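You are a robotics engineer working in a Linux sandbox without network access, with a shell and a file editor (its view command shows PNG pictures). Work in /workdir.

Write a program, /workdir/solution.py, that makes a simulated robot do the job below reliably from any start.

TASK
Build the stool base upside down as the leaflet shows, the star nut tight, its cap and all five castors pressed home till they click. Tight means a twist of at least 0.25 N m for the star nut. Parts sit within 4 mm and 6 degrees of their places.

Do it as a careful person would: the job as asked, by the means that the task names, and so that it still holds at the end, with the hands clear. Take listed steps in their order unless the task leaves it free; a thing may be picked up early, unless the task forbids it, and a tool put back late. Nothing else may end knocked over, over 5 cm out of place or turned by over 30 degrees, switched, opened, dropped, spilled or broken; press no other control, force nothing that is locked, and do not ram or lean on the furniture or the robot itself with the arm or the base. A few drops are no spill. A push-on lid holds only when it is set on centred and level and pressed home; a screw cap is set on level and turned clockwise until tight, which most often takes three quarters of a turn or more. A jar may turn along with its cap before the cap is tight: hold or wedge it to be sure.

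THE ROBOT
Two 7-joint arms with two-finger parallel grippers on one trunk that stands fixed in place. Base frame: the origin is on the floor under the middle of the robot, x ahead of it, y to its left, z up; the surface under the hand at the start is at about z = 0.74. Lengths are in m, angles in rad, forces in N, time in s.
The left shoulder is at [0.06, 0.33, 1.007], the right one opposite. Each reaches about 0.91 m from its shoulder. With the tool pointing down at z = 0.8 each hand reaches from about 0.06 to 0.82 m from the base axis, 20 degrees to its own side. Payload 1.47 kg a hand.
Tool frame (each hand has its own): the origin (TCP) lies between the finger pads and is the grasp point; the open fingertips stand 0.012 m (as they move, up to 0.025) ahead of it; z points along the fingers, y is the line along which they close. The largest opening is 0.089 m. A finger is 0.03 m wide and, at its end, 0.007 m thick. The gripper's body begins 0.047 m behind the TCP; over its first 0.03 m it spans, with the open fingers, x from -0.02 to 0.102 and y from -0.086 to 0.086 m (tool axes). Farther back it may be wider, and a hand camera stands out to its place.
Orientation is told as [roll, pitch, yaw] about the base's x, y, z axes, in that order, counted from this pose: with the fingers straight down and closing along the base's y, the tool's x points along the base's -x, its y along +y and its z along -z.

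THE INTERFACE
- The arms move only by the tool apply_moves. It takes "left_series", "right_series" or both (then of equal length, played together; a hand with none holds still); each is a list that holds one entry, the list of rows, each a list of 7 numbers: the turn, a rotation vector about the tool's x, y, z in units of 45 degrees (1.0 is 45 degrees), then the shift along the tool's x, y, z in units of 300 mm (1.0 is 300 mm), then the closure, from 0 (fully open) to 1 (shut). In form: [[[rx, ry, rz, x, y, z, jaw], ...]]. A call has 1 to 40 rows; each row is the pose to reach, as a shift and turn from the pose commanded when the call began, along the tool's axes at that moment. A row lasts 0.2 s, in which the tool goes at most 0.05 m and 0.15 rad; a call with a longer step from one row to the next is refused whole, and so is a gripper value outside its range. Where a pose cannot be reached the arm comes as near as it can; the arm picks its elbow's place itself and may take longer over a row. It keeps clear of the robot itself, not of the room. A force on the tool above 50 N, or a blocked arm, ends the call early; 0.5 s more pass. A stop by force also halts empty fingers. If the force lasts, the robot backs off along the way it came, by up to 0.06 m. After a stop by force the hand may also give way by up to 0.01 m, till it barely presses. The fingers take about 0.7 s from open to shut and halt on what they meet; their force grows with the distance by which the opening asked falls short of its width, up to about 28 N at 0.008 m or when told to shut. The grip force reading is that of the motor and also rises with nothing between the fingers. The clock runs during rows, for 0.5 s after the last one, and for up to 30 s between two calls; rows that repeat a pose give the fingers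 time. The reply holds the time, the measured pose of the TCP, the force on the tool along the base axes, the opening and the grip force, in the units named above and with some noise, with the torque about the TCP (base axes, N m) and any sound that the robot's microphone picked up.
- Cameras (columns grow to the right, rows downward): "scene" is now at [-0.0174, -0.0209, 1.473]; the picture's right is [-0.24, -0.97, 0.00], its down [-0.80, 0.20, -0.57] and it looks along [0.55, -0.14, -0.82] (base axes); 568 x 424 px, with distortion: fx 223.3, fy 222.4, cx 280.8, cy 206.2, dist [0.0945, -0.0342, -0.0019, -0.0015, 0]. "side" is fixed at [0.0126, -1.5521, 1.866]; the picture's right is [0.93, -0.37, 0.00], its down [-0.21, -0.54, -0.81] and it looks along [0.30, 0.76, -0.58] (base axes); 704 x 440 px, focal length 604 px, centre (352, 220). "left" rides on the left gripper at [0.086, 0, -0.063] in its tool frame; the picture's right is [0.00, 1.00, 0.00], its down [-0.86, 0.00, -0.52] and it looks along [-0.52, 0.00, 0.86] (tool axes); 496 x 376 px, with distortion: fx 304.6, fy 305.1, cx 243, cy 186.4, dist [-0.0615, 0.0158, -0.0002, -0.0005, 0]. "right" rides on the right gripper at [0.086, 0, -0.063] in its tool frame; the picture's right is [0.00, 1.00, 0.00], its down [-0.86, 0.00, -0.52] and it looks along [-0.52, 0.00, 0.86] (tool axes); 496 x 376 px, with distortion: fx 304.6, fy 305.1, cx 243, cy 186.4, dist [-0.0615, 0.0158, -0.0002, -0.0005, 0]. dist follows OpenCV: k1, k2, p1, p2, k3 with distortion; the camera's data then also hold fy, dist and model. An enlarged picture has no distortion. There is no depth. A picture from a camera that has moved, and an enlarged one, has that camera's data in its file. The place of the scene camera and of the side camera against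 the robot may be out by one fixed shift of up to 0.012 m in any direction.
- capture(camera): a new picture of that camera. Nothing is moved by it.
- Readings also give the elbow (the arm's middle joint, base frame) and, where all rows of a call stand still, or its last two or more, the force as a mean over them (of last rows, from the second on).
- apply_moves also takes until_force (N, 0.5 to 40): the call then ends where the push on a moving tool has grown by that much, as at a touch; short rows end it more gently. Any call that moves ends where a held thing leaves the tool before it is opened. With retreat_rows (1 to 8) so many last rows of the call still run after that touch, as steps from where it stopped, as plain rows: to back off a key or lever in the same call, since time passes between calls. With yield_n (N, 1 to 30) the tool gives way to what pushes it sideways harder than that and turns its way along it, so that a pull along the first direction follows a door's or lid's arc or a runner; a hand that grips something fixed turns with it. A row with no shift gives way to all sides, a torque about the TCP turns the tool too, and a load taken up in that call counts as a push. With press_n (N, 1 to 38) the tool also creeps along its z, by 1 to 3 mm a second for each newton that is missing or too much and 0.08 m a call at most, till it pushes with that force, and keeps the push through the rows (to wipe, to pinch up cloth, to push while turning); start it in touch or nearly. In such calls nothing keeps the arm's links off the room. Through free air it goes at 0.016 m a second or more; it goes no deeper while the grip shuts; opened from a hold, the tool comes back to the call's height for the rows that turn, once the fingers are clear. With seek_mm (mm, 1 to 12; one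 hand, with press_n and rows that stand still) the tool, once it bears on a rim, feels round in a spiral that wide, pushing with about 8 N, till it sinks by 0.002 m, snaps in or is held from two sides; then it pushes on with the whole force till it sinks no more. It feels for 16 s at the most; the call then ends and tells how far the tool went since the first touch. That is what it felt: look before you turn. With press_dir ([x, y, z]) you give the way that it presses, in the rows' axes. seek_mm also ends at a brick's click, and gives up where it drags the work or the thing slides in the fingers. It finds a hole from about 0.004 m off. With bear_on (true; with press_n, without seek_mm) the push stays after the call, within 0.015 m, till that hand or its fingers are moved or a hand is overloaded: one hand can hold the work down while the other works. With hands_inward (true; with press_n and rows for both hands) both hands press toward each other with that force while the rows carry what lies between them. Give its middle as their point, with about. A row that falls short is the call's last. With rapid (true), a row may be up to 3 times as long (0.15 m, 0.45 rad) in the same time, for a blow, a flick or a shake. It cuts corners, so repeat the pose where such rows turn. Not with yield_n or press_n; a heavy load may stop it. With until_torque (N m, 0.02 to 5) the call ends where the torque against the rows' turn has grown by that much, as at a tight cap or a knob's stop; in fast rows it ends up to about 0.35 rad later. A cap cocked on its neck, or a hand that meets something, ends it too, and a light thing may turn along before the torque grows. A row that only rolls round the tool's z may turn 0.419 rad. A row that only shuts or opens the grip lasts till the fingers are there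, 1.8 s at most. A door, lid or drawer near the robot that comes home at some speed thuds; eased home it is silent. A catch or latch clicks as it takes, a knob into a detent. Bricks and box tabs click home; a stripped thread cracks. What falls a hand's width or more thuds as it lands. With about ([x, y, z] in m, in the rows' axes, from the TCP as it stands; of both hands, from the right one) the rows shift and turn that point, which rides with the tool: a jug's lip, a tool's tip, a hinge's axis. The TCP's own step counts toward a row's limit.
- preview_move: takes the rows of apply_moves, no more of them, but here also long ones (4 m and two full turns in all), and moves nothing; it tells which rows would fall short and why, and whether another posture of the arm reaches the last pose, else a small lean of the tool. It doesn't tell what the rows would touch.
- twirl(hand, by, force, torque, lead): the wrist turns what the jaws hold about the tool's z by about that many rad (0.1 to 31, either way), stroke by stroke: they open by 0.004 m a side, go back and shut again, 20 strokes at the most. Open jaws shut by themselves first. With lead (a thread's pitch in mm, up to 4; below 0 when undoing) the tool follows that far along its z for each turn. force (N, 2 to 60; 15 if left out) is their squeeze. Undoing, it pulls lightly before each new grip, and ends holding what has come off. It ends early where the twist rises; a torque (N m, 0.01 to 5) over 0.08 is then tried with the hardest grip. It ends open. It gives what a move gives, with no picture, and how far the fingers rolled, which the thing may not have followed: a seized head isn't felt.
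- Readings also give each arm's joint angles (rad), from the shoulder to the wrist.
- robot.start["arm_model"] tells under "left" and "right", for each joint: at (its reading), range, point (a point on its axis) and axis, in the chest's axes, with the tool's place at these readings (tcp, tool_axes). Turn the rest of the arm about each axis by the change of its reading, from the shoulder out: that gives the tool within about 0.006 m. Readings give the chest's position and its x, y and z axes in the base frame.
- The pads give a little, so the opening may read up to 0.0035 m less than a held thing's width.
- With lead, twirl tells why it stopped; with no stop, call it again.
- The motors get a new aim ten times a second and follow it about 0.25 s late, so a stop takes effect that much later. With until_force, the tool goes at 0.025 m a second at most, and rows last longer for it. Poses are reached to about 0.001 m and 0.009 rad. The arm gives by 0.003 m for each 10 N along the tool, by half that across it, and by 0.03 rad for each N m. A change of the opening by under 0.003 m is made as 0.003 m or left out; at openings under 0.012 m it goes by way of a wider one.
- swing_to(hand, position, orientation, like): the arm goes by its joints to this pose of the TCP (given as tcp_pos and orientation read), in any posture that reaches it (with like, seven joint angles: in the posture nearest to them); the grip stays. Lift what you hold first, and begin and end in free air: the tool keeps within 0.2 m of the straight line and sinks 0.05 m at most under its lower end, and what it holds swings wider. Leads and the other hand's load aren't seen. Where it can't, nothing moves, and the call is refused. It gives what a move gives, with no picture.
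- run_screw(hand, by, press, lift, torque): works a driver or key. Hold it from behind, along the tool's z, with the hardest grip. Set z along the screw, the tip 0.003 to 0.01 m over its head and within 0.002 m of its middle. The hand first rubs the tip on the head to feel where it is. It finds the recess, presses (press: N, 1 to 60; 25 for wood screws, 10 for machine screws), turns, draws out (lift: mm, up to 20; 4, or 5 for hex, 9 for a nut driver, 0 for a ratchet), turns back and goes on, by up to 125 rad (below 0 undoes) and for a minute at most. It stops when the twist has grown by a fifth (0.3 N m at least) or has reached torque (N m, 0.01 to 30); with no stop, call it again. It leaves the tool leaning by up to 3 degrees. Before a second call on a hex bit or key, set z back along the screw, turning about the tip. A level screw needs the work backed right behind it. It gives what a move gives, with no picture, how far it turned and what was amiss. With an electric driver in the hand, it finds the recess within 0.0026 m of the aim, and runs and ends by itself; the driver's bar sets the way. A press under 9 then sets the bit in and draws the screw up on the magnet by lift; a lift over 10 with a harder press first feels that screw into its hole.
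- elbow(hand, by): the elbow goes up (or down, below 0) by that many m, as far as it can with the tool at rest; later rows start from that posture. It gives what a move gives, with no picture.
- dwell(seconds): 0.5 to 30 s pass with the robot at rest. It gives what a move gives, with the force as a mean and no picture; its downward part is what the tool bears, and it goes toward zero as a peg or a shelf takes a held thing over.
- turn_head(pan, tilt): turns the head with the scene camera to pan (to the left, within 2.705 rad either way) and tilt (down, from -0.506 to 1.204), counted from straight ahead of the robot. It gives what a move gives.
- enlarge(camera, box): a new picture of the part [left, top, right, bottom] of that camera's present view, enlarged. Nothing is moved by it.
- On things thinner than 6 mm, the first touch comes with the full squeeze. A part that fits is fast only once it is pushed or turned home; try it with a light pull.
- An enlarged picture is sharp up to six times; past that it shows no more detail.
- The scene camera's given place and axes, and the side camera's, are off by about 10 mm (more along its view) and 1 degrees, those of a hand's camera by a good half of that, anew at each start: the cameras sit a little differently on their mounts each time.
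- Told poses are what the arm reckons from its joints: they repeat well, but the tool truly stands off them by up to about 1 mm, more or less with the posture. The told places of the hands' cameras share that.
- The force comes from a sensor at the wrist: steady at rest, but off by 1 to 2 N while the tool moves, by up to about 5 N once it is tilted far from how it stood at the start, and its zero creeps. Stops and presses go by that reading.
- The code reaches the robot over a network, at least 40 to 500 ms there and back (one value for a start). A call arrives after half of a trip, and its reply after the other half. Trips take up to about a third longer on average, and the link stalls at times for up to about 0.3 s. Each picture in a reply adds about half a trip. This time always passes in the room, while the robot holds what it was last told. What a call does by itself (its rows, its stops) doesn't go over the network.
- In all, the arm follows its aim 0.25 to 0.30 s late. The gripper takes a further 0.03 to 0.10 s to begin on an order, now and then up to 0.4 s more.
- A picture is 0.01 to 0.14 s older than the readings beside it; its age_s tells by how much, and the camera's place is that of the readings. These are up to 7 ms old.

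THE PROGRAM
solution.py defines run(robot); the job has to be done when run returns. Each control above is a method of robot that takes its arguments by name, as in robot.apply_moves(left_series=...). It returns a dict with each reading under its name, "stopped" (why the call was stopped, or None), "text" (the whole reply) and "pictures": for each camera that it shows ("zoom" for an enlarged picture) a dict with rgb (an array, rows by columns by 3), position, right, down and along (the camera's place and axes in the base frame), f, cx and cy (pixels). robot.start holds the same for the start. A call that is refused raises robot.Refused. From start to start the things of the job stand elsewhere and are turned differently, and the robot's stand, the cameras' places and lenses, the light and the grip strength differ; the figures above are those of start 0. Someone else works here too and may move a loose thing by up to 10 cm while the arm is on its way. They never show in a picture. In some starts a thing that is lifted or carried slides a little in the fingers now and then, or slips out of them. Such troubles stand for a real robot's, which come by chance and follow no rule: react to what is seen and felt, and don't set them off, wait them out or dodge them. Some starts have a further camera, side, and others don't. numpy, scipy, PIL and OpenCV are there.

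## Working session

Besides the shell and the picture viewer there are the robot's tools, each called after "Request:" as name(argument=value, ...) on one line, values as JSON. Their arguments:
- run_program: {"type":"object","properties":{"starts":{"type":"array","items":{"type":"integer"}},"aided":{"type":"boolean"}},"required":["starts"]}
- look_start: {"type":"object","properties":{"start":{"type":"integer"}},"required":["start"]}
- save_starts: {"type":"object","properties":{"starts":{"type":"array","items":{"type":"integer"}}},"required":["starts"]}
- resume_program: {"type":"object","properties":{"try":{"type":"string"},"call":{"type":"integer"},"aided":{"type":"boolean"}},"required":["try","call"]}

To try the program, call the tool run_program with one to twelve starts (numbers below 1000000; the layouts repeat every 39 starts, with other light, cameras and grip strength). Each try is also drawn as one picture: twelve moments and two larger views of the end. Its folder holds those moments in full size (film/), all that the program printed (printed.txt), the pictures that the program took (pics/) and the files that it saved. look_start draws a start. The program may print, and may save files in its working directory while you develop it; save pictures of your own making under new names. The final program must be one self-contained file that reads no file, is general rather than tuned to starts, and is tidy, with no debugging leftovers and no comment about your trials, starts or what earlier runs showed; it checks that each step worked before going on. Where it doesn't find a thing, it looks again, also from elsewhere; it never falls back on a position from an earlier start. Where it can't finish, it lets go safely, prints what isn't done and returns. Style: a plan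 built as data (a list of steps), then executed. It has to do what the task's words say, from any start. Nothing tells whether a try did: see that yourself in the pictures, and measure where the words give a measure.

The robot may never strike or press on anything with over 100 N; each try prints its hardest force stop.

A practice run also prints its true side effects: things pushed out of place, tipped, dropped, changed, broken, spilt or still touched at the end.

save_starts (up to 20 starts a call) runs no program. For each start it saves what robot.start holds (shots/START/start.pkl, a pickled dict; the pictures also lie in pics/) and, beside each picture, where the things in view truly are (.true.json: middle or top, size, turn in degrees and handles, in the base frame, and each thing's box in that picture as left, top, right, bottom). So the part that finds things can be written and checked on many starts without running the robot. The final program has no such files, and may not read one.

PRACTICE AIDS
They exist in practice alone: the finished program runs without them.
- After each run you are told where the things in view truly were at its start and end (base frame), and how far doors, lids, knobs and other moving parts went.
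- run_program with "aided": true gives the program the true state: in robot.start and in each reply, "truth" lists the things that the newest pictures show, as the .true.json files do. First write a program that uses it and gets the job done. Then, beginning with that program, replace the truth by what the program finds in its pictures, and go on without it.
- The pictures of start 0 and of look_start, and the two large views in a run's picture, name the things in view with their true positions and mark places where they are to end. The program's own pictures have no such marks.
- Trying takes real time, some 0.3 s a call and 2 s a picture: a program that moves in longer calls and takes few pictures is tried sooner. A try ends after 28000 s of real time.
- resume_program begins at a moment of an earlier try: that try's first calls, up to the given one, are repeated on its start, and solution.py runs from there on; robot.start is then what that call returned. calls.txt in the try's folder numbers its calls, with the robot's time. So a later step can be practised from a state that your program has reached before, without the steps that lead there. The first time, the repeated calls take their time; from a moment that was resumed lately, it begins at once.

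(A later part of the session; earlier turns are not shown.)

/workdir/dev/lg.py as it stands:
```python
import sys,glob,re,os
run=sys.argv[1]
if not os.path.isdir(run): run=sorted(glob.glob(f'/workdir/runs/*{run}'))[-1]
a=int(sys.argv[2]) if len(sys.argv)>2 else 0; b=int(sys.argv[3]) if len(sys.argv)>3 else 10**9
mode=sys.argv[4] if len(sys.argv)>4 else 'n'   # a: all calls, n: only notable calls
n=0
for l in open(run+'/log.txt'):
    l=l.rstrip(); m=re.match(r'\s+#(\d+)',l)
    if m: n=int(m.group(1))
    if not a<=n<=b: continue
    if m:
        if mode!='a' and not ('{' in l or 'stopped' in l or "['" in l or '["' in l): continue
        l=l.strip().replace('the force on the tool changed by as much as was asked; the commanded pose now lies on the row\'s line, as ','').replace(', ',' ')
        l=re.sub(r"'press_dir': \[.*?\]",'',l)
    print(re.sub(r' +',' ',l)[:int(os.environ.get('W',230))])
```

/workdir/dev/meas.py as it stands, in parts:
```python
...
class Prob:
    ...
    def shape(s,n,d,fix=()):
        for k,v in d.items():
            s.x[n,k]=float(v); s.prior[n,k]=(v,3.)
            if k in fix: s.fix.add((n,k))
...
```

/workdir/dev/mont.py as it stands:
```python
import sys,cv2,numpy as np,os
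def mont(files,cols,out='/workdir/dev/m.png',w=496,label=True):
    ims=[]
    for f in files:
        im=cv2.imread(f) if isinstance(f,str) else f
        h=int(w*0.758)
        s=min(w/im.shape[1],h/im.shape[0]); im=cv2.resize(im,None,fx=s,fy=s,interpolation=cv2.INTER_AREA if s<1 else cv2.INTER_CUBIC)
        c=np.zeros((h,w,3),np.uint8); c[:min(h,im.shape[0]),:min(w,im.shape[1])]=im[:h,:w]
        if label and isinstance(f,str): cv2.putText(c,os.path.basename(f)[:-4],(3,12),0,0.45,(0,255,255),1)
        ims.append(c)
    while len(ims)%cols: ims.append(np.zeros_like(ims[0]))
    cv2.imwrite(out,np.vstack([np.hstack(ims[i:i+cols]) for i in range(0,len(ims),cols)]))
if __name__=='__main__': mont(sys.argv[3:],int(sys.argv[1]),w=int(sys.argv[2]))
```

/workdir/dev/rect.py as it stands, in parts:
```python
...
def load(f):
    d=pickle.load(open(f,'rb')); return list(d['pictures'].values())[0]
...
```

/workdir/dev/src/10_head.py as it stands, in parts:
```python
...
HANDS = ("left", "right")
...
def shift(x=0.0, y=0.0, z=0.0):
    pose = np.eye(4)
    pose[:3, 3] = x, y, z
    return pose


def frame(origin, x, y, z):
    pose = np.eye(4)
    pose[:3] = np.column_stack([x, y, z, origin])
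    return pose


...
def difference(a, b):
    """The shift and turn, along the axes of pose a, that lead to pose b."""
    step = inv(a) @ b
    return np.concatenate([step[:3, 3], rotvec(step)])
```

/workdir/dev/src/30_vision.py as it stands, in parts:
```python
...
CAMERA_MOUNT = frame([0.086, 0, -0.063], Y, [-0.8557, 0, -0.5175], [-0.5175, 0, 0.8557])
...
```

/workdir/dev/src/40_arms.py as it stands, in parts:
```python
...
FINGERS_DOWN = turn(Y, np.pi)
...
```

Request:
run_program(starts=[1,4,7,12])

```text
start 1: the program ran to its end; ended at 507 s after 225 calls; force stops 0; side effects: none; picture: runs/014_start1/film.png
truly, at the start (base frame, m): base hub middle [0.456, -0.099, 0.778], turned 88.0 degrees; base leg middle [0.367, 0.12, 0.759], turned -78.0 degrees; base leg middle [0.285, 0.228, 0.759], turned -79.0 degrees; base leg middle [0.468, 0.083, 0.759], turned -94.0 degrees; base leg middle [0.617, -0.096, 0.759], turned -59.0 degrees; base leg middle [0.503, 0.331, 0.759], turned -106.0 degrees; clamp plate middle [0.646, -0.533, 0.747], turned -169.0 degrees; hub washer middle [0.629, 0.138, 0.759], turned -100.0 degrees; star nut middle [0.783, 0.27, 0.747], turned -146.0 degrees; thread cap middle [0.535, 0.018, 0.746], turned 83.0 degrees; grey castor middle [0.36, -0.323, 0.764], turned -108.0 degrees; grey castor middle [0.476, -0.28, 0.764], turned 29.0 degrees; grey castor middle [0.579, -0.279, 0.764], turned 58.0 degrees; grey castor middle [0.309, -0.1, 0.764], turned -92.0 degrees; grey castor middle [0.499, -0.379, 0.764], turned -36.0 degrees; peg board middle [0.641, 0.202, 0.752], turned -100.0 degrees
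truly, at the end (base frame, m): base hub middle [0.46, -0.063, 0.778], turned 88.0 degrees; base leg middle [0.367, 0.12, 0.759], turned -78.0 degrees; base leg middle [0.369, -0.007, 0.778], turned 148.0 degrees; base leg middle [0.404, -0.664, 0.759], turned -179.0 degrees; base leg middle [0.387, -0.155, 0.759], turned -128.0 degrees; base leg middle [0.503, 0.331, 0.759], turned -106.0 degrees; clamp plate middle [0.646, -0.533, 0.747], turned -169.0 degrees; hub washer middle [0.629, 0.138, 0.759], turned -100.0 degrees; star nut middle [0.783, 0.27, 0.747], turned -146.0 degrees; thread cap middle [0.535, 0.018, 0.746], turned 83.0 degrees; grey castor middle [0.36, -0.323, 0.764], turned -108.0 degrees; grey castor middle [0.476, -0.28, 0.764], turned 29.0 degrees; grey castor middle [0.579, -0.279, 0.764], turned 58.0 degrees; grey castor middle [0.309, -0.1, 0.764], turned -92.0 degrees; grey castor middle [0.499, -0.379, 0.764], turned -36.0 degrees; castor block middle [0.401, -0.489, 0.754], turned -96.0 degrees
drop the five legs into the hub: the leg is no longer where it was
drop the five legs into the hub: the robot refused swing_to: it found no way there; nothing moved
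drop the five legs into the hub: the leg is not where it was seen
drop the five legs into the hub: the leg is not where it was seen
drop the five legs into the hub: the leg slipped out of the fingers
not done: drop the five legs into the hub; lay the clamp plate over the stud; lay the washer on the plate; set the star nut on the stud; screw the star nut tight; press the cap home; press the five castors home

start 4: the program ran to its end; ended at 822 s after 378 calls; force stops 0; side effects: none; picture: runs/014_start4/film.png
truly, at the start (base frame, m): base hub middle [0.649, -0.004, 0.778], turned 42.0 degrees; base leg middle [0.387, 0.389, 0.759], turned -100.0 degrees; base leg middle [0.446, 0.095, 0.759], turned 7.0 degrees; base leg middle [0.484, 0.368, 0.759], turned -82.0 degrees; base leg middle [0.559, 0.264, 0.759], turned 89.0 degrees; base leg middle [0.615, 0.336, 0.759], turned -88.0 degrees; clamp plate middle [0.673, -0.459, 0.747], turned 145.0 degrees; hub washer middle [0.694, 0.255, 0.759], turned -89.0 degrees; star nut middle [0.799, 0.321, 0.747], turned -65.0 degrees; thread cap middle [0.685, 0.172, 0.746], turned -98.0 degrees; grey castor middle [0.44, -0.077, 0.764], turned 54.0 degrees; grey castor middle [0.519, -0.524, 0.764], turned 121.0 degrees; grey castor middle [0.483, -0.244, 0.764], turned -84.0 degrees; grey castor middle [0.361, -0.171, 0.764], turned -75.0 degrees; grey castor middle [0.575, -0.215, 0.764], turned -15.0 degrees; castor block middle [0.446, -0.375, 0.754], turned -90.0 degrees
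truly, at the end (base frame, m): base hub middle [0.502, 0.03, 0.778], turned -160.0 degrees; base leg middle [0.387, 0.389, 0.759], turned -100.0 degrees; base leg middle [0.558, 0.503, 0.759], turned 180.0 degrees; base leg middle [0.484, 0.368, 0.759], turned -82.0 degrees; base leg middle [0.552, 0.331, 0.759], turned 90.0 degrees; base leg middle [0.615, 0.336, 0.759], turned -88.0 degrees; clamp plate middle [0.673, -0.459, 0.747], turned 145.0 degrees; hub washer middle [0.694, 0.255, 0.759], turned -89.0 degrees; star nut middle [0.799, 0.321, 0.747], turned -65.0 degrees; thread cap middle [0.685, 0.172, 0.746], turned -98.0 degrees; grey castor middle [0.403, -0.563, 0.764], turned -148.0 degrees; grey castor middle [0.519, -0.524, 0.764], turned 121.0 degrees; grey castor middle [0.483, -0.244, 0.764], turned -84.0 degrees; grey castor middle [0.361, -0.171, 0.764], turned -75.0 degrees; grey castor middle [0.575, -0.215, 0.764], turned -15.0 degrees; castor block middle [0.446, -0.375, 0.754], turned -90.0 degrees
drop the five legs into the hub: the leg did not go in
drop the five legs into the hub: the leg did not go in
drop the five legs into the hub: the base is not where it was seen
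set the hub where the base has room: the hub slipped out of the fingers
set the hub where the base has room: the base was not found again
set the hub where the base has room: the base was not found again
not done: set the hub where the base has room; drop the five legs into the hub; lay the clamp plate over the stud; lay the washer on the plate; set the star nut on the stud; screw the star nut tight; press the cap home; press the five castors home

start 7: the program ran to its end; ended at 805 s after 411 calls; force stops 0; side effects: none; picture: runs/014_start7/film.png
truly, at the start (base frame, m): base hub middle [0.542, -0.097, 0.778], turned 4.0 degrees; base leg middle [0.35, 0.325, 0.759], turned 87.0 degrees; base leg middle [0.45, 0.235, 0.759], turned 89.0 degrees; base leg middle [0.549, 0.335, 0.759], turned 122.0 degrees; base leg middle [0.48, 0.094, 0.759], turned -9.0 degrees; base leg middle [0.432, 0.019, 0.759], turned -177.0 degrees; clamp plate middle [0.828, -0.391, 0.747], turned 24.0 degrees; hub washer middle [0.672, 0.136, 0.759], turned -98.0 degrees; star nut middle [0.684, 0.027, 0.747], turned -158.0 degrees; thread cap middle [0.57, 0.162, 0.746], turned -18.0 degrees; grey castor middle [0.563, -0.234, 0.764], turned -146.0 degrees; grey castor middle [0.416, -0.224, 0.764], turned -11.0 degrees; grey castor middle [0.397, -0.092, 0.764], turned -61.0 degrees; grey castor middle [0.638, -0.452, 0.764], turned 28.0 degrees; grey castor middle [0.662, -0.301, 0.764], turned 6.0 degrees; peg board middle [0.681, 0.2, 0.752], turned -98.0 degrees
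truly, at the end (base frame, m): base hub middle [0.484, 0.072, 0.778], turned -144.0 degrees; base leg middle [0.518, -0.044, 0.759], turned -72.0 degrees; base leg middle [0.385, 0.142, 0.759], turned 144.0 degrees; base leg middle [0.384, 0.0, 0.759], turned -144.0 degrees; base leg middle [0.519, 0.184, 0.759], turned 72.0 degrees; base leg middle [0.602, 0.069, 0.759], turned -1.0 degrees; clamp plate middle [0.482, 0.071, 0.785], turned 65.0 degrees; hub washer middle [0.482, 0.071, 0.793], turned -45.0 degrees; star nut middle [0.482, 0.07, 0.805], turned -81.0 degrees; thread cap middle [0.57, 0.162, 0.746], turned -18.0 degrees; grey castor middle [0.563, -0.234, 0.764], turned -146.0 degrees; grey castor middle [0.416, -0.224, 0.764], turned -11.0 degrees; grey castor middle [0.397, -0.092, 0.764], turned -61.0 degrees; grey castor middle [0.638, -0.452, 0.764], turned 28.0 degrees; grey castor middle [0.662, -0.301, 0.764], turned 6.0 degrees; peg board middle [0.681, 0.2, 0.752], turned -98.0 degrees
set the hub where the base has room: the fingers met something on their way down to the leg
screw the star nut tight: the right hand did not get where it was sent (out of reach)
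screw the star nut tight: no free way for the right hand
screw the star nut tight: no free way for the right hand
screw the star nut tight: no free way for the right hand
withdrawing: no free way for the right hand
withdrawing: no free way for the right hand
withdrawing: no free way for the right hand
not done: screw the star nut tight; press the cap home; press the five castors home

start 12: the program ran to its end; ended at 1376 s after 636 calls; force stops 0; side effects: none; picture: runs/014_start12/film.png
truly, at the start (base frame, m): base hub middle [0.488, 0.065, 0.778], turned -18.0 degrees; base leg middle [0.516, 0.253, 0.759], turned -7.0 degrees; base leg middle [0.43, 0.415, 0.759], turned 85.0 degrees; base leg middle [0.542, 0.445, 0.759], turned 91.0 degrees; base leg middle [0.491, 0.443, 0.759], turned 89.0 degrees; base leg middle [0.32, 0.421, 0.759], turned 94.0 degrees; clamp plate middle [0.662, -0.262, 0.747], turned 119.0 degrees; hub washer middle [0.621, 0.379, 0.759], turned -92.0 degrees; star nut middle [0.724, 0.4, 0.747], turned 109.0 degrees; thread cap middle [0.66, 0.311, 0.746], turned -122.0 degrees; grey castor middle [0.455, -0.161, 0.764], turned 92.0 degrees; grey castor middle [0.409, -0.407, 0.764], turned -105.0 degrees; grey castor middle [0.629, -0.001, 0.764], turned 72.0 degrees; grey castor middle [0.487, -0.062, 0.764], turned -94.0 degrees; grey castor middle [0.332, 0.041, 0.764], turned 20.0 degrees; castor block middle [0.396, -0.275, 0.754], turned -90.0 degrees
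truly, at the end (base frame, m): base hub middle [0.463, 0.089, 0.778], turned -124.0 degrees; base leg middle [0.536, -0.008, 0.759], turned -52.0 degrees; base leg middle [0.347, 0.12, 0.759], turned 164.0 degrees; base leg middle [0.458, 0.206, 0.759], turned 92.0 degrees; base leg middle [0.574, 0.128, 0.759], turned 21.0 degrees; base leg middle [0.394, -0.012, 0.759], turned -125.0 degrees; clamp plate middle [0.461, 0.086, 0.785], turned 141.0 degrees; hub washer middle [0.462, 0.086, 0.792], turned 12.0 degrees; star nut middle [0.462, 0.087, 0.801], turned -109.0 degrees; thread cap middle [0.468, 0.08, 0.818], turned 3.0 degrees; grey castor middle [0.455, -0.161, 0.764], turned 92.0 degrees; grey castor middle [0.409, -0.407, 0.764], turned -105.0 degrees; grey castor middle [0.629, -0.001, 0.764], turned 72.0 degrees; grey castor middle [0.487, -0.062, 0.764], turned -94.0 degrees; grey castor middle [0.332, 0.041, 0.764], turned 20.0 degrees; tilt mechanism middle [0.439, -0.815, 0.789], turned -90.0 degrees
drop the five legs into the hub: the robot refused swing_to: it found no way there; nothing moved
drop the five legs into the hub: the leg did not go in
press the cap home: the cap is not seen in its place
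press the cap home: the robot refused swing_to: it found no way there; nothing moved
press the cap home: the cap is not seen in its place
press the cap home: the cap is not seen in its place
not done: press the cap home; press the five castors home
```

```bash
cd /workdir/dev; W=170 python3 lg.py 014_start1 36 230 | grep -v "^found \(castor\|nut\|cap\|washer\|plate\)" | cut -c1-170 | head -120
```

```text
calibration left [-3.5 -1.1 6.1 -1.2 -2.3 10.2] [ 0.4559 -0.0973 0.7393] [0.2 0.2 0.3 0.2 0.2 0.4] [0.72 0.78 0.79 0.78 0.8 0.75]
found leg [0.3684 0.1199 0.7584] 1 0.38 0
found leg [0.5042 0.3303 0.7584] 0.98 0.41 0
found leg [0.4692 0.0826 0.7584] 1.01 0.45 0
found leg [ 0.6178 -0.0959 0.7583] 0.99 0.46 0
found leg [0.2851 0.2292 0.7584] 0.85 0.39 0
found leg [ 0.2439 -0.111 0.7554] 0.64 0.38 90
found leg [0.2809 0.2532 0.7584] 0.74 0.49 180
STATE 39 set_the_hub_wher real 90
site 0.46 -0.06 16 2.5 stay 3.041
STATE 39 set_the_hub_wher real 91
examine leg [0.4679 0.0821 0.7584] 0 0.5679
 leaning [0.4672 0.0819 0.7592] 4 0.588 0.001811
aside leg [0.4679 0.0821 0.7584] -> [ 0.404 -0.664 0.7584] 0
pick leg right cost 0.8823 lean 0.002712 0.001252 roll 0 open 0.04394 [-0.015 0. 0.0397]
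hover [-1.41 0.35 0.36 0.02 -0.12 2.84] 0.7901
#49 t=125.6 r apply {'until_force': 6} [0.4686 0.0985 0.7794] F [0.2 -0.1 -0.1] M [0.02 0.02 0.0] gap 0.044 0
load [-0.39 -0.16 -0.55 -5.18 -3.44 -6.91] 0.7126
load [ 0.03 -0.13 -0.11 -2.38 -0.44 2.12] 0.7606
#58 t=137.1 r apply {'until_force': 4} [0.4188 -0.6637 0.7866] F [0.4 0.1 -0.9] M [0.0 0.05 0.0] gap 0.03 28
#59 t=139.3 r apply {'until_force': 3} [0.4193 -0.6645 0.7796] F [0.5 -0.3 0.0] M [0.01 0.03 0.01] gap 0.03 28 stopped in row 8 (right hand): far along as the tool got
STATE 61 set_the_hub_wher real 195
pick hub right cost 0.02274 lean 0 0 roll 0 open 0.024 [0. 0. 0.0704]
hover [ 1.44 1.26 -0.09 -0.03 -0.2 -1.27] 0.8439
#67 t=160.3 r apply {'until_force': 6} [0.4567 -0.0971 0.8097] F [0.3 -0.1 -0.1] M [0.02 0.05 0.0] gap 0.0235 0
load [-0.48 -0.53 -0.34 -4.42 -3.15 0.07] 0.8626
load [-0.02 0.02 0.04 1.05 0. -0.42] 0.8371
#76 t=170.7 r apply {'until_force': 4} [0.4598 -0.0618 0.8172] F [0.5 -0.1 -5.4] M [0.01 0.07 0.0] gap 0.0097 28.2
#77 t=172.8 r apply {'until_force': 3} [0.46 -0.0613 0.8097] F [0.4 0.0 -5.1] M [-0.01 0.06 0.0] gap 0.0097 27.8 stopped in row 7 (right hand): far along as the tool got
examine hub [ 0.4607 -0.0596 0.7774] 0 0.8041
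 leaning [ 0.4606 -0.0596 0.7773] 0 0.8231 0.0005694
STATE 84 drop_the_five_le real 260
plan leg [ 0.6178 -0.0959 0.7583] 0.1326
examine leg [ 0.6177 -0.0953 0.7584] 0 0.7614
 leaning [ 0.6177 -0.0953 0.759 ] 0 0.7836 0.0009565
plan leg [ 0.6177 -0.0953 0.7584] 0.1326
pick leg right cost 0.1326 lean 0.0004389 0.00891 roll 0 open 0.04394 [-0.015 0. 0.0397]
hover [ 1.2 1.17 0.01 0.01 0. 28.69] 0.1215
TROUBLE drop the five legs into the hub the leg is no longer where it was
resurvey [-0.7 -0.4 0.1 0. 0. 4. ] 0.5609 [-0.7 -0.4 0.1 -0. 0. 4. ] 0.561
found leg [0.3674 0.1224 0.7584] 1.26 0.62 180
found leg [0.504 0.3302 0.7584] 1.03 0.46 0
found leg [ 0.4039 -0.6642 0.7584] 1.14 0.58 0
found leg [ 0.6453 -0.014 0.7584] 1.07 0.54 0
found leg [0.2833 0.2275 0.7584] 0.98 0.51 0
found leg [0.2796 0.2368 0.7554] 0.64 0.43 90
found leg [0.2421 0.0576 0.7554] 0.54 0.34 90
STATE 110 drop_the_five_le real 349
plan leg [ 0.6453 -0.014 0.7584] 0.1328
examine leg [ 0.6455 -0.0131 0.7584] 0 0.6407
 leaning [ 0.6455 -0.0132 0.7588] 0 0.6517 0.0009511
plan leg [ 0.6455 -0.0131 0.7584] 0.1327
pick leg right cost 0.1327 lean 0.0004664 0.01038 roll 0 open 0.04394 [-0.015 0. 0.0397]
hover [-0.21 -0.32 0.41 0.03 -0.1 1.2 ] 0.7913
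#119 t=272.2 r apply {'until_force': 6} [0.6396 0.0006 0.7792] F [0.6 -0.4 0.2] M [0.06 0.09 0.0] gap 0.044 0.1
load [ 0.3 -0.25 -0.85 -4.57 2.13 -0.52] 0.7528
load [-0.04 0.04 0.16 0.47 0.91 0.03] 0.7556
core [ 1.17 0.19 -0.22 0.02 -0.05 -2.44] 0.8292
line up [-0.6 0.26 11.07] [0.07 0.03 0.26]
load [-0.01 -0.05 -0.04 -1.18 -0.36 0.75] 0.7521
core [-0.08 0.13 0.11 -0.01 -0.03 -0.97] 0.8653
line up [ 1.06 -0.1 6.75] [ 0.17 0.09 -0.24]
load [ 0.02 -0.08 -0.08 0.01 -0.1 1.01] 0.7541
core [ 0.1 -0.24 0.11 0. -0.02 0.04] 0.8628
line up [-0.24 -0.21 -0.38] [ 0.16 0.07 -0.28]
#131 t=287.8 r apply {'until_force': 4} [0.3963 -0.1431 0.7794] F [0.2 -0.5 0.5] M [0.04 0.06 -0.02] gap 0.03 28 stopped in row 19 (right hand): far along as the tool got
short 0.001163
seat leg [0.58 0.4 1.3 ] 0.1435 0.7856
leg [ 0.3 -0.04 0.16 0.01 -0.09 -3.31] 0.7417
STATE 134 leg_done real 411
STATE 134 drop_the_five_le real 411
plan leg [0.3674 0.1224 0.7584] None
plan leg [0.2833 0.2275 0.7584] 0.1327
TROUBLE drop the five legs into the hub the robot refused swing_to: it found no way there; nothing moved
resurvey [-0.6 0.6 0.1 -0.2 0.2 3.6] 0.5199 [-0.6 0.6 0.1 -0.2 0.3 3.6] 0.52
found leg [0.5037 0.3292 0.7584] 1.02 0.43 0
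found leg [0.3687 0.1195 0.7584] 0.95 0.39 0
found leg [ 0.404 -0.6639 0.7584] 1.13 0.67 0
found leg [0.2824 0.2311 0.7554] 1.03 0.61 90
found leg [0.2769 0.2671 0.7584] 0.56 0.31 180
found leg [ 0.794 -0.7298 0.7554] 0.52 0.3 90
STATE 157 drop_the_five_le real 460
plan leg [0.3687 0.1195 0.7584] 0.132
examine leg [0.3669 0.1188 0.7585] 0 0.4324
 leaning [0.3677 0.1186 0.7602] 0 0.5871 0.001958
TROUBLE drop the five legs into the hub the leg is not where it was seen
resurvey [-1.3 -1.5 0. 0.1 -0.1 -2.5] 0.501 [-1.4 -1.5 0. 0.1 -0.1 -2.5] 0.509
found leg [0.3684 0.12 0.7584] 0.97 0.37 0
found leg [0.5049 0.33 0.7584] 1.03 0.46 180
found leg [0.2852 0.229 0.7584] 0.84 0.39 0
found leg [ 0.404 -0.6641 0.7584] 1.03 0.61 0
found leg [ 0.2441 -0.1141 0.7554] 0.65 0.4 90
found leg [0.2806 0.2534 0.7554] 0.65 0.41 90
STATE 181 drop_the_five_le real 544
plan leg [0.3684 0.12 0.7584] 0.1319
examine leg [0.3667 0.1188 0.7585] 0 0.4353
 leaning [0.3675 0.1186 0.7602] 0 0.5911 0.002084
TROUBLE drop the five legs into the hub the leg is not where it was seen
resurvey [ 0.9 0.6 0. 0.1 -0.1 1.7] 0.5357 [ 0.9 0.6 0. 0.1 -0.1 1.7] 0.5373
found leg [0.3673 0.1223 0.7584] 1.27 0.63 180
found leg [0.504 0.3304 0.7584] 1.09 0.52 180
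found leg [ 0.4038 -0.6642 0.7584] 1.15 0.58 0
found leg [0.2836 0.2274 0.7584] 0.99 0.51 0
found leg [0.2421 0.0674 0.7554] 0.57 0.36 90
found leg [0.2795 0.2373 0.7554] 0.57 0.37 90
STATE 205 drop_the_five_le real 627
plan leg [0.3673 0.1223 0.7584] None
plan leg [0.2836 0.2274 0.7584] 0.1327
examine leg [0.286 0.2281 0.7585] 0 0.6591
 leaning [0.286 0.228 0.7591] 1 0.7001 0.001145
plan leg [0.3673 0.1223 0.7584] None
plan leg [0.286 0.2281 0.7585] 0.1332
pick leg right cost 0.1332 lean 0.006739 0.01082 roll 0 open 0.04394 [-0.015 0. 0.0397]
hover [-0.43 -0.38 0.42 0.02 -0.13 0.99] 0.785
#214 t=492.1 r apply {'until_force': 6} [0.2832 0.2438 0.7788] F [1.2 -0.3 0.1] M [0.04 0.17 0.0] gap 0.044 0
load [-0.5 -0.23 -1.39 3.59 -5.42 10.86] 0.7961
#222 t=502.4 r apply [0.362 -0.0245 0.8283] F [0.7 -0.9 -0.2] M [0.13 0.1 -0.01] gap 0 17.9 stopped in row 3 (right hand): the held thing left the tool; the commanded pos
TROUBLE drop the five legs into the hub the leg slipped out of the fingers
STATE 222 end real 686
```

```bash
cd /workdir/dev; W=170 python3 lg.py 014_start4 20 400 | grep -v "^found\|^plan\|^STATE\|leaning\|^hover" | cut -c1-150 | head -130
```

```text
calibration right [ 1.1 -1.7 0.7 -0.9 7.6 1. ] [ 0.6504 -0.0027 0.7396] [0.1 0.1 0.2 0.3 0.1 0.2] [0.68 0.78 0.78 0.83 0.79 0.84]
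calibration left [ 1.1 -1.3 -23.5 -8.5 -5.3 5.6] [ 0.6508 -0.0022 0.7396] [0.2 0.4 0.1 0.3 0.3 0.5] [0.8 0.85 0.78 0.86 0.85 0.79]
site 0.51 0.02 56 1.864 stay 57.39
pick hub right cost 0.02404 lean 0 0 roll 0 open 0.024 [0. 0. 0.0704]
#46 t=129.1 r apply {'until_force': 6} [0.6513 -0.0036 0.8093] F [0.1 -0.3 0.1] M [0.04 0.03 0.02] gap 0.0237 0
load [ 0.08 0.89 0.3 2.52 -1.45 5.96] 0.8572
load [ 0.25 -0.04 -0.05 2.48 -9.67 61.46] 0.8294
#55 t=144.0 r apply {'until_force': 4} [0.5092 0.0209 0.8176] F [0.2 0.0 -5.4] M [0.01 0.04 0.02] gap 0.0093 27.3
#56 t=146.4 r apply {'until_force': 3} [0.5091 0.0206 0.8097] F [0.2 -0.2 -5.4] M [0.03 0.04 0.02] gap 0.0093 27.9 stopped in row 8 (right hand): far 
examine hub [0.5089 0.0206 0.7776] 0 0.8088
pick leg left cost 0.1319 lean 0.0005227 0.006391 roll 0 open 0.04394 [-0.015 0. 0.0397]
#70 t=180.8 l apply {'until_force': 6} [0.4308 0.093 0.7797] F [0.0 -0.1 0.3] M [0.01 -0.01 0.0] gap 0.0435 0.1
load [ 3.96 -0.09 -7.08 -0.95 6.03 1.03] 0.7172
load [ 0.12 0.09 -0.76 0.35 -1.23 -0.97] 0.8168
core [ 0.57 -0.07 0.05 -0.02 0.02 -5.09] 0.7879
line up [-3.68 3.41 4.76] [ 0.16 -0.38 0.16]
load [-0.04 0.03 -0.14 -0.28 3.01 -0.15] 0.7689
core [-0.19 0.34 -0.01 -0.04 0.02 -2.13] 0.7989
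line up [-1.77 4.15 0.03] [-0.16 0.41 0.26]
load [-0.14 0.04 -0.13 0.39 4.78 -0.84] 0.7353
core [ 1.22 2.74 0.32 -0.12 0.07 -5.07] 0.7538
line up [ 0.04 0.71 -7.5 ] [0.19 0.29 0.18]
load [ 0.03 -0.02 -0.01 0.21 1.58 0.2 ] 0.748
core [ 0.51 2.7 0. -0.17 0.1 -9.66] 0.7798
line up [-0.31 0.34 -7.22] [-0.09 0.17 0.2 ]
#90 t=211.4 l apply {'until_force': 4} [0.4411 0.1122 0.7802] F [0.3 -0.1 0.4] M [0.03 0.05 0.0] gap 0.03 27.5 stopped in row 16 (left hand): far alon
short 0.008582
#91 t=228.9 l apply {'press_n': 12 'seek_mm': 3} [0.4385 0.1108 0.7798] F [2.7 -2.2 4.2] M [0.07 -0.09 0.13] gap 0.03 27.8 ['the left tool went since 
#92 t=230.2 l apply {'until_force': 4} [0.438 0.1105 0.7798] F [0.6 0.8 0.9] M [-0.08 0.05 0.08] gap 0.03 28.2 stopped in row 2 (left hand): far along
short 0.008803
TROUBLE drop the five legs into the hub the leg did not go in
load [ 0.25 -0.04 -0.17 1.5 -10.47 0.48] 0.7584
#100 t=250.4 l apply {'until_force': 4} [0.5734 0.5026 0.7798] F [-0.3 0.3 0.4] M [-0.07 -0.02 -0.01] gap 0.03 27.8
#101 t=251.8 l apply {'until_force': 3} [0.5733 0.5026 0.7798] F [0.2 0.1 0.1] M [-0.02 -0.01 0.02] gap 0.03 28.1 stopped in row 3 (left hand): far al
resurvey [-2.4 5.2 -0.1 0. 0.1 -1.1] 0.7063 [-2.4 5.2 -0.1 0. 0.1 -1.1] 0.7064
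seat leg [-0.7 1.24 5.95] 1.08 0.1452
examine castor [ 0.4516 -0.085 0.7633] 90 0.5736
aside castor [ 0.4516 -0.085 0.7633] -> [ 0.394 -0.552 0.7632] 90
pick castor right cost 0.2445 lean 0.001681 90.01 roll 0 open 0.065 [-0. 0. 0.0055]
#139 t=363.8 r apply {'until_force': 6} [0.4531 -0.0845 0.7686] F [0.3 -0.4 0.0] M [0.07 0.04 0.02] gap 0.0648 0
load [ 0.2 0.55 -1.26 -15.71 -16.16 -11.85] 0.5922
load [ 0.29 -0.14 -0.01 3.1 5.25 4.22] 0.6791
#148 t=381.4 r apply {'until_force': 4} [0.394 -0.5511 0.7748] F [0.3 -0.5 -0.7] M [0.09 0.05 0.02] gap 0.0495 27.5
#149 t=383.4 r apply {'until_force': 3} [0.394 -0.5511 0.7695] F [0.3 -0.4 -0.1] M [0.06 0.03 0.02] gap 0.0495 27.7 stopped in row 6 (right hand): far
pick hub left cost 0.02367 lean 0.02095 0 roll 0 open 0.024 [0. 0. 0.0704]
#158 t=402.5 l apply {'until_force': 6} [0.5006 0.0268 0.8096] F [0.0 -0.2 0.2] M [0.01 0.0 0.01] gap 0.0243 0
load [ 4.67 -0.11 -8.13 -3.54 0.53 4.95] 0.8054
load [ 0.03 0.01 -0.21 0.26 1.98 -0.2 ] 0.808
#169 t=417.8 l apply {'until_force': 4} [0.5081 0.0248 0.81] F [0.0 -0.1 -5.2] M [0.0 -0.01 0.0] gap 0.0096 28.1
#170 t=419.2 l apply {'until_force': 3} [0.5076 0.0251 0.8097] F [-0.2 0.0 -5.2] M [-0.02 -0.04 0.0] gap 0.0096 27.9 stopped in row 3 (left hand): far
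examine hub [0.508 0.0254 0.7776] 0 0.7582
examine leg [0.5586 0.2645 0.7586] 0 0.6411
pick leg left cost 0.1322 lean 0.0004693 0.005576 roll 0 open 0.04394 [-0.015 0. 0.0397]
#187 t=453.2 l apply {'until_force': 6} [0.5586 0.2493 0.7797] F [0.3 0.1 -0.1] M [-0.03 0.06 0.0] gap 0.0441 0.2
load [ 4.71 0.1 -6.43 2.52 10.48 -3.69] 0.678
load [ 0.16 -0.03 -1.32 -3.12 -6.47 0.45] 0.8077
core [-0.22 -0.19 0.11 0.02 0.02 -4.19] 0.775
line up [-2.77 5.12 5.17] [ 0.16 -0.33 0.25]
load [-0.07 0.03 0.04 -0.66 6.62 -0.27] 0.7812
core [ 0.24 -0.09 0.15 0.03 0.02 0.63] 0.8031
line up [-2.06 3.19 0.03] [ 0.13 1.18 -0.29]
load [-0.68 0.01 0.68 -0.49 53.51 -0.98] 0.764
core [ 0.25 1.82 0.11 -0.09 0.01 -8.8 ] 0.784
line up [-0.07 0.65 -1.44] [0.06 3.75 0.28]
load [-0.27 -0.02 0.07 -0.21 5.87 0.23] 0.7143
core [ 1.4 4.51 0.04 0.02 0.02 -3.65] 0.7533
line up [-0.59 0.44 -7.59] [ 0.12 -0.1 0.03]
#207 t=483.5 l apply {'until_force': 4} [0.439 0.1161 0.7812] F [-0.2 0.4 0.5] M [-0.13 -0.03 0.0] gap 0.03 27.8 stopped in row 15 (left hand): far al
short 0.008294
#208 t=501.0 l apply {'press_n': 12 'seek_mm': 3} [0.438 0.1186 0.7808] F [-4.3 -1.9 9.3] M [-0.24 0.03 -0.13] gap 0.03 28.4 ['the left tool went sinc
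#209 t=502.4 l apply {'until_force': 4} [0.4379 0.1186 0.7808] F [0.3 0.4 1.1] M [-0.08 -0.01 0.0] gap 0.03 28.1 stopped in row 3 (left hand): far alo
short 0.00886
TROUBLE drop the five legs into the hub the leg did not go in
load [ 0.44 -0.24 -0.21 -2.07 -11.09 6.96] 0.6826
#217 t=516.5 l apply {'until_force': 4} [0.5515 0.3311 0.7808] F [-0.6 0.5 1.5] M [0.06 0.01 0.01] gap 0.03 28.3
#218 t=517.8 l apply {'until_force': 3} [0.5515 0.3302 0.7807] F [-0.3 0.6 0.7] M [-0.07 -0.01 0.0] gap 0.03 27.5 stopped in row 3 (left hand): far al
resurvey [ 0.2 6.2 0. 0. -0.1 -21. ] 0.7336 [ 0.2 6.2 0. 0. -0.1 -21. ] 0.7336
seat leg [-1.55 2.16 6.35] 0.8179 0.1444
pick hub left cost 0.02359 lean 0.009541 0 roll 0 open 0.024 [0. 0. 0.0704]
#250 t=590.1 l apply {'until_force': 6} [0.5001 0.0349 0.8101] F [-0.3 0.3 -0.1] M [-0.06 -0.04 0.0] gap 0.0243 0
load [ 4.57 0.02 -7.38 0.4 -0.96 -4.96] 0.8366
load [-0.19 -0.05 0.04 -0.48 3.87 6.01] 0.8473
#261 t=607.1 l apply {'until_force': 4} [0.5037 0.0238 0.8106] F [0.1 -0.1 -4.7] M [0.01 0.01 -0.01] gap 0.0096 27.8
#262 t=608.6 l apply {'until_force': 3} [0.5034 0.0239 0.8106] F [-0.3 -0.5 -5.0] M [0.04 -0.07 0.0] gap 0.0096 28.2 stopped in row 3 (left hand): far
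examine hub [0.504 0.0243 0.7776] 0 0.8208
examine leg [0.5518 0.3461 0.7586] 0 0.6873
pick leg left cost 0.1322 lean 0.0009913 0.00703 roll 0 open 0.04394 [-0.015 0. 0.0397]
#279 t=642.4 l apply {'until_force': 6} [0.5518 0.3314 0.7792] F [-0.2 -0.1 0.1] M [0.0 -0.03 0.0] gap 0.0444 0
load [ 4.56 0.24 -6.72 4.95 13.33 -3.5 ] 0.6434
load [ 0.21 -0.14 -1.68 -0.5 -10.94 2.79] 0.8046
core [ 0.09 -0.05 0.15 0.03 0.02 -2.84] 0.7958
line up [-2.91 4.81 5.47] [-0.16 -0.78 0.26]
load [-0.11 0.05 -0.06 -0.16 5.88 -0.57] 0.7559
core [ 0.19 0.07 0.11 -0.01 -0. -0.27] 0.8001
line up [-1.59 3.55 0. ] [ 0.16 0.33 -0.13]
load [-0.63 -0.08 1.2 -2.21 53.05 0.67] 0.6482
core [ 0.46 1.14 -0.07 -0.08 0.04 -6.24] 0.7764
line up [ 0.07 0.58 -1.76] [0.34 3.67 0.02]
load [-0.15 0.03 -0.26 0.19 8.82 -1.19] 0.6702
core [ -2.37 -0.45 0.09 0.02 -0. -18.6 ] 0.1485
TROUBLE drop the five legs into the hub the base is not where it was seen
load [-0.01 -0.04 0.21 0.08 2.98 0.27] 0.6752
#304 t=680.0 l apply {'until_force': 4} [0.5524 0.3147 0.7806] F [-0.1 -0.2 2.3] M [0.05 0.0 0.05] gap 0.03 27.9
#305 t=681.4 l apply {'until_force': 3} [0.5521 0.3147 0.7806] F [0.2 0.2 0.3] M [-0.09 -0.05 0.01] gap 0.03 27.8 stopped in row 3 (left hand): far al
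resurvey [ 1.7 6.7 -0. -0.1 -0. -0.5] 0.7176 [ 1.7 6.7 -0. -0.1 -0. -0.5] 0.7176
seat leg [-1.03 1.14 6.26] 0.7035 0.1418
pick hub left cost 0.02361 lean 0.01436 0 roll 0 open 0.024 [0. 0. 0.0704]
#336 t=751.1 l apply {'until_force': 6} [0.4988 0.031 0.8096] F [0.2 -0.1 -0.1] M [0.0 0.02 -0.01] gap 0.0243 0
load [ 4.43 0.08 -7.82 5.56 7.96 -0.75] 0.811
#340 t=757.3 l apply [0.499 0.031 0.9156] F [0.3 0.0 0.3] M [-0.02 0.05 0.0] gap 0 21.3 stopped in row 3 (left hand): the held thing left the tool; th
TROUBLE set the hub where the base has room the hub slipped out of the fingers
resurvey [ 0.2 -1.4 -0. 0.1 -0.1 53.9] 0.09483 [ -15.5 46.9 0.1 -0. 0. -996.6] 0.1672
TROUBLE set the hub where the base has room the base was not found again
resurvey [-0.9 -1.2 -0. 0.1 -0.1 54.4] 0.09707 [ 9.4 31.5 0. 0.1 -0.1 160.7] 0.1496
TROUBLE set the hub where the base has room the base was not found again
```

```bash
cd /workdir/dev; W=170 python3 lg.py 014_start4 64 84 a | cut -c1-150; python3 - <<'E'
from dv import *
for s in range(39):
    st=pickle.load(open(f'/workdir/shots/{s}/start.pkl','rb'));out=[]
    for h in HANDS:
        p=st['pictures'][h];T=shift(*st[h+'_tcp_pos']);T[:3,:3]=Rotation.from_euler('xyz',st[h+'_orientation']).as_matrix();T=T@FINGERS_DOWN
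        C=frame(p['position'],p['right'],p['down'],p['along']);out+=[(difference(T@CAMERA_MOUNT,C)*1000).round(0),round(p['f']),p['rgb'].shape[:2]]
    if s<14: print(s,*out)
E
```

```text
#64 t=168.6 r swing [0.2802 -0.5598 1.0596] F [0.2 0.0 0.0] M [0.01 0.04 0.01] gap 0.0888 0.2
#65 t=172.0 l swing [0.4302 0.0923 0.8568] F [0.3 -0.2 -0.3] M [0.02 0.04 0.0] gap 0.0888 0
#66 t=173.3 l apply [0.4308 0.0928 0.8391] F [0.0 -0.3 0.2] M [0.05 -0.01 0.01] gap 0.0888 0
#67 look l [-5.1 0.4 7.9 -0.7 0.8 2.5]
hover [ 1.05 0.32 0.12 0.01 0.07 -0.86] 0.7882
#68 t=175.8 l apply [0.4275 0.0918 0.8371] F [0.1 0.3 0.2] M [-0.04 0.01 0.0] gap 0.0435 0.1
#69 t=177.5 l apply [0.431 0.0934 0.8301] F [-0.2 -0.3 -0.2] M [0.04 -0.03 0.01] gap 0.0435 0.1
#70 t=180.8 l apply {'until_force': 6} [0.4308 0.093 0.7797] F [0.0 -0.1 0.3] M [0.01 -0.01 0.0] gap 0.0435 0.1
#71 t=182.3 l apply [0.4307 0.0931 0.7799] F [-0.1 0.3 0.3] M [-0.03 0.01 0.02] gap 0.03 27.4
#72 t=184.4 l apply [0.4313 0.0931 0.815] F [0.2 0.1 -1.2] M [-0.01 0.04 0.0] gap 0.03 27.6
#73 look l [-4.7 0.6 7.7 -0.4 1.2 1.3]
load [ 3.96 -0.09 -7.08 -0.95 6.03 1.03] 0.7172
#74 t=186.7 l apply [0.431 0.094 0.8859] F [0.0 0.0 -0.9] M [-0.02 0.01 -0.01] gap 0.03 27.8
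#75 t=187.8 l apply [0.436 0.0935 0.8783] F [0.1 -0.1 -0.7] M [0.0 0.03 0.0] gap 0.03 27.7
#76 t=191.3 l swing [0.4416 0.1067 0.8769] F [0.0 0.1 -1.1] M [-0.02 -0.01 0.0] gap 0.03 27.8
#77 t=192.8 l apply [0.4411 0.1061 0.8232] F [0.1 -0.2 -1.4] M [0.01 0.0 -0.01] gap 0.03 27.9
#78 look l [-5. -0.3 7.5 -3. -5.4 3.2]
load [ 0.12 0.09 -0.76 0.35 -1.23 -0.97] 0.8168
core [ 0.57 -0.07 0.05 -0.02 0.02 -5.09] 0.7879
line up [-3.68 3.41 4.76] [ 0.16 -0.38 0.16]
#79 t=194.9 l apply [0.4453 0.1029 0.8181] F [-0.1 0.2 -1.3] M [-0.05 -0.03 0.01] gap 0.03 28
#80 t=196.4 l apply [0.4426 0.107 0.8118] F [0.4 -0.4 0.7] M [-0.1 -0.08 0.01] gap 0.03 27.8
#81 look l [-5. -0.6 7.9 -1.3 -0.7 2.2]
load [-0.04 0.03 -0.14 -0.28 3.01 -0.15] 0.7689
core [-0.19 0.34 -0.01 -0.04 0.02 -2.13] 0.7989
line up [-1.77 4.15 0.03] [-0.16 0.41 0.26]
#82 t=198.5 l apply [0.4434 0.1032 0.8109] F [0.3 -0.2 -1.1] M [0.02 0.04 0.0] gap 0.03 27.6
#83 t=200.0 l apply [0.4433 0.1066 0.804] F [0.6 -1.4 -1.3] M [-0.07 0.01 -0.03] gap 0.03 28.2
#84 look l [-4.7 -0.8 7.4 -0.8 -0.6 0.5]
load [-0.14 0.04 -0.13 0.39 4.78 -0.84] 0.7353
core [ 1.22 2.74 0.32 -0.12 0.07 -5.07] 0.7538
line up [ 0.04 0.71 -7.5 ] [0.19 0.29 0.18]
0 [-0.  0.  0.  1.  0.  1.] 305 (376, 496) [ 1. -0. -0.  1.  0.  1.] 305 (376, 496)
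1 [-1.  1. -0.  1. -1.  0.] 305 (376, 496) [ 0.  0.  0.  0. -0. -1.] 305 (376, 496)
2 [0. 0. 0. 0. 0. 2.] 305 (376, 496) [ 0. -0. -0.  1. -0.  2.] 305 (376, 496)
3 [ 1. -1. -1. -1. -1.  1.] 305 (376, 496) [-0. -0. -0. -0.  1.  2.] 305 (376, 496)
4 [ 0.  0. 10.  2. -1.  1.] 305 (376, 496) [ 0. -0. -0.  2. -0.  0.] 305 (376, 496)
5 [-0. -1. -1.  1.  0. -2.] 305 (376, 496) [-1.  0.  0.  0.  1. -1.] 305 (376, 496)
6 [ 0.  1.  0. -1. -1. -1.] 305 (376, 496) [ 0. -0. -0.  1.  0. -2.] 305 (376, 496)
7 [-1. -0. -0. -1. -2. -1.] 305 (376, 496) [-0.  1.  0.  1. -1.  0.] 305 (376, 496)
8 [-0.  1.  0.  0. -0.  1.] 305 (376, 496) [ 1. -0. -0. -1.  0.  1.] 305 (376, 496)
9 [-0.  1.  0.  1.  0.  2.] 305 (376, 496) [ 1. -0. -0.  0. -1.  2.] 305 (376, 496)
10 [-1.  0. -0.  0. -1.  0.] 305 (376, 496) [-0.  0.  0.  2. -0. -1.] 305 (376, 496)
11 [ 1. -0. -0. -1. -2. -1.] 305 (376, 496) [-0. -0. -0. -0. -2. -1.] 305 (376, 496)
12 [-1.  0.  0. -2. -1. -3.] 305 (376, 496) [ 0.  0.  0. -1. -2. -1.] 305 (376, 496)
13 [ 1. -0. -0.  1.  1.  0.] 305 (376, 496) [ 0. -1. -0.  1.  1.  1.] 305 (376, 496)
```

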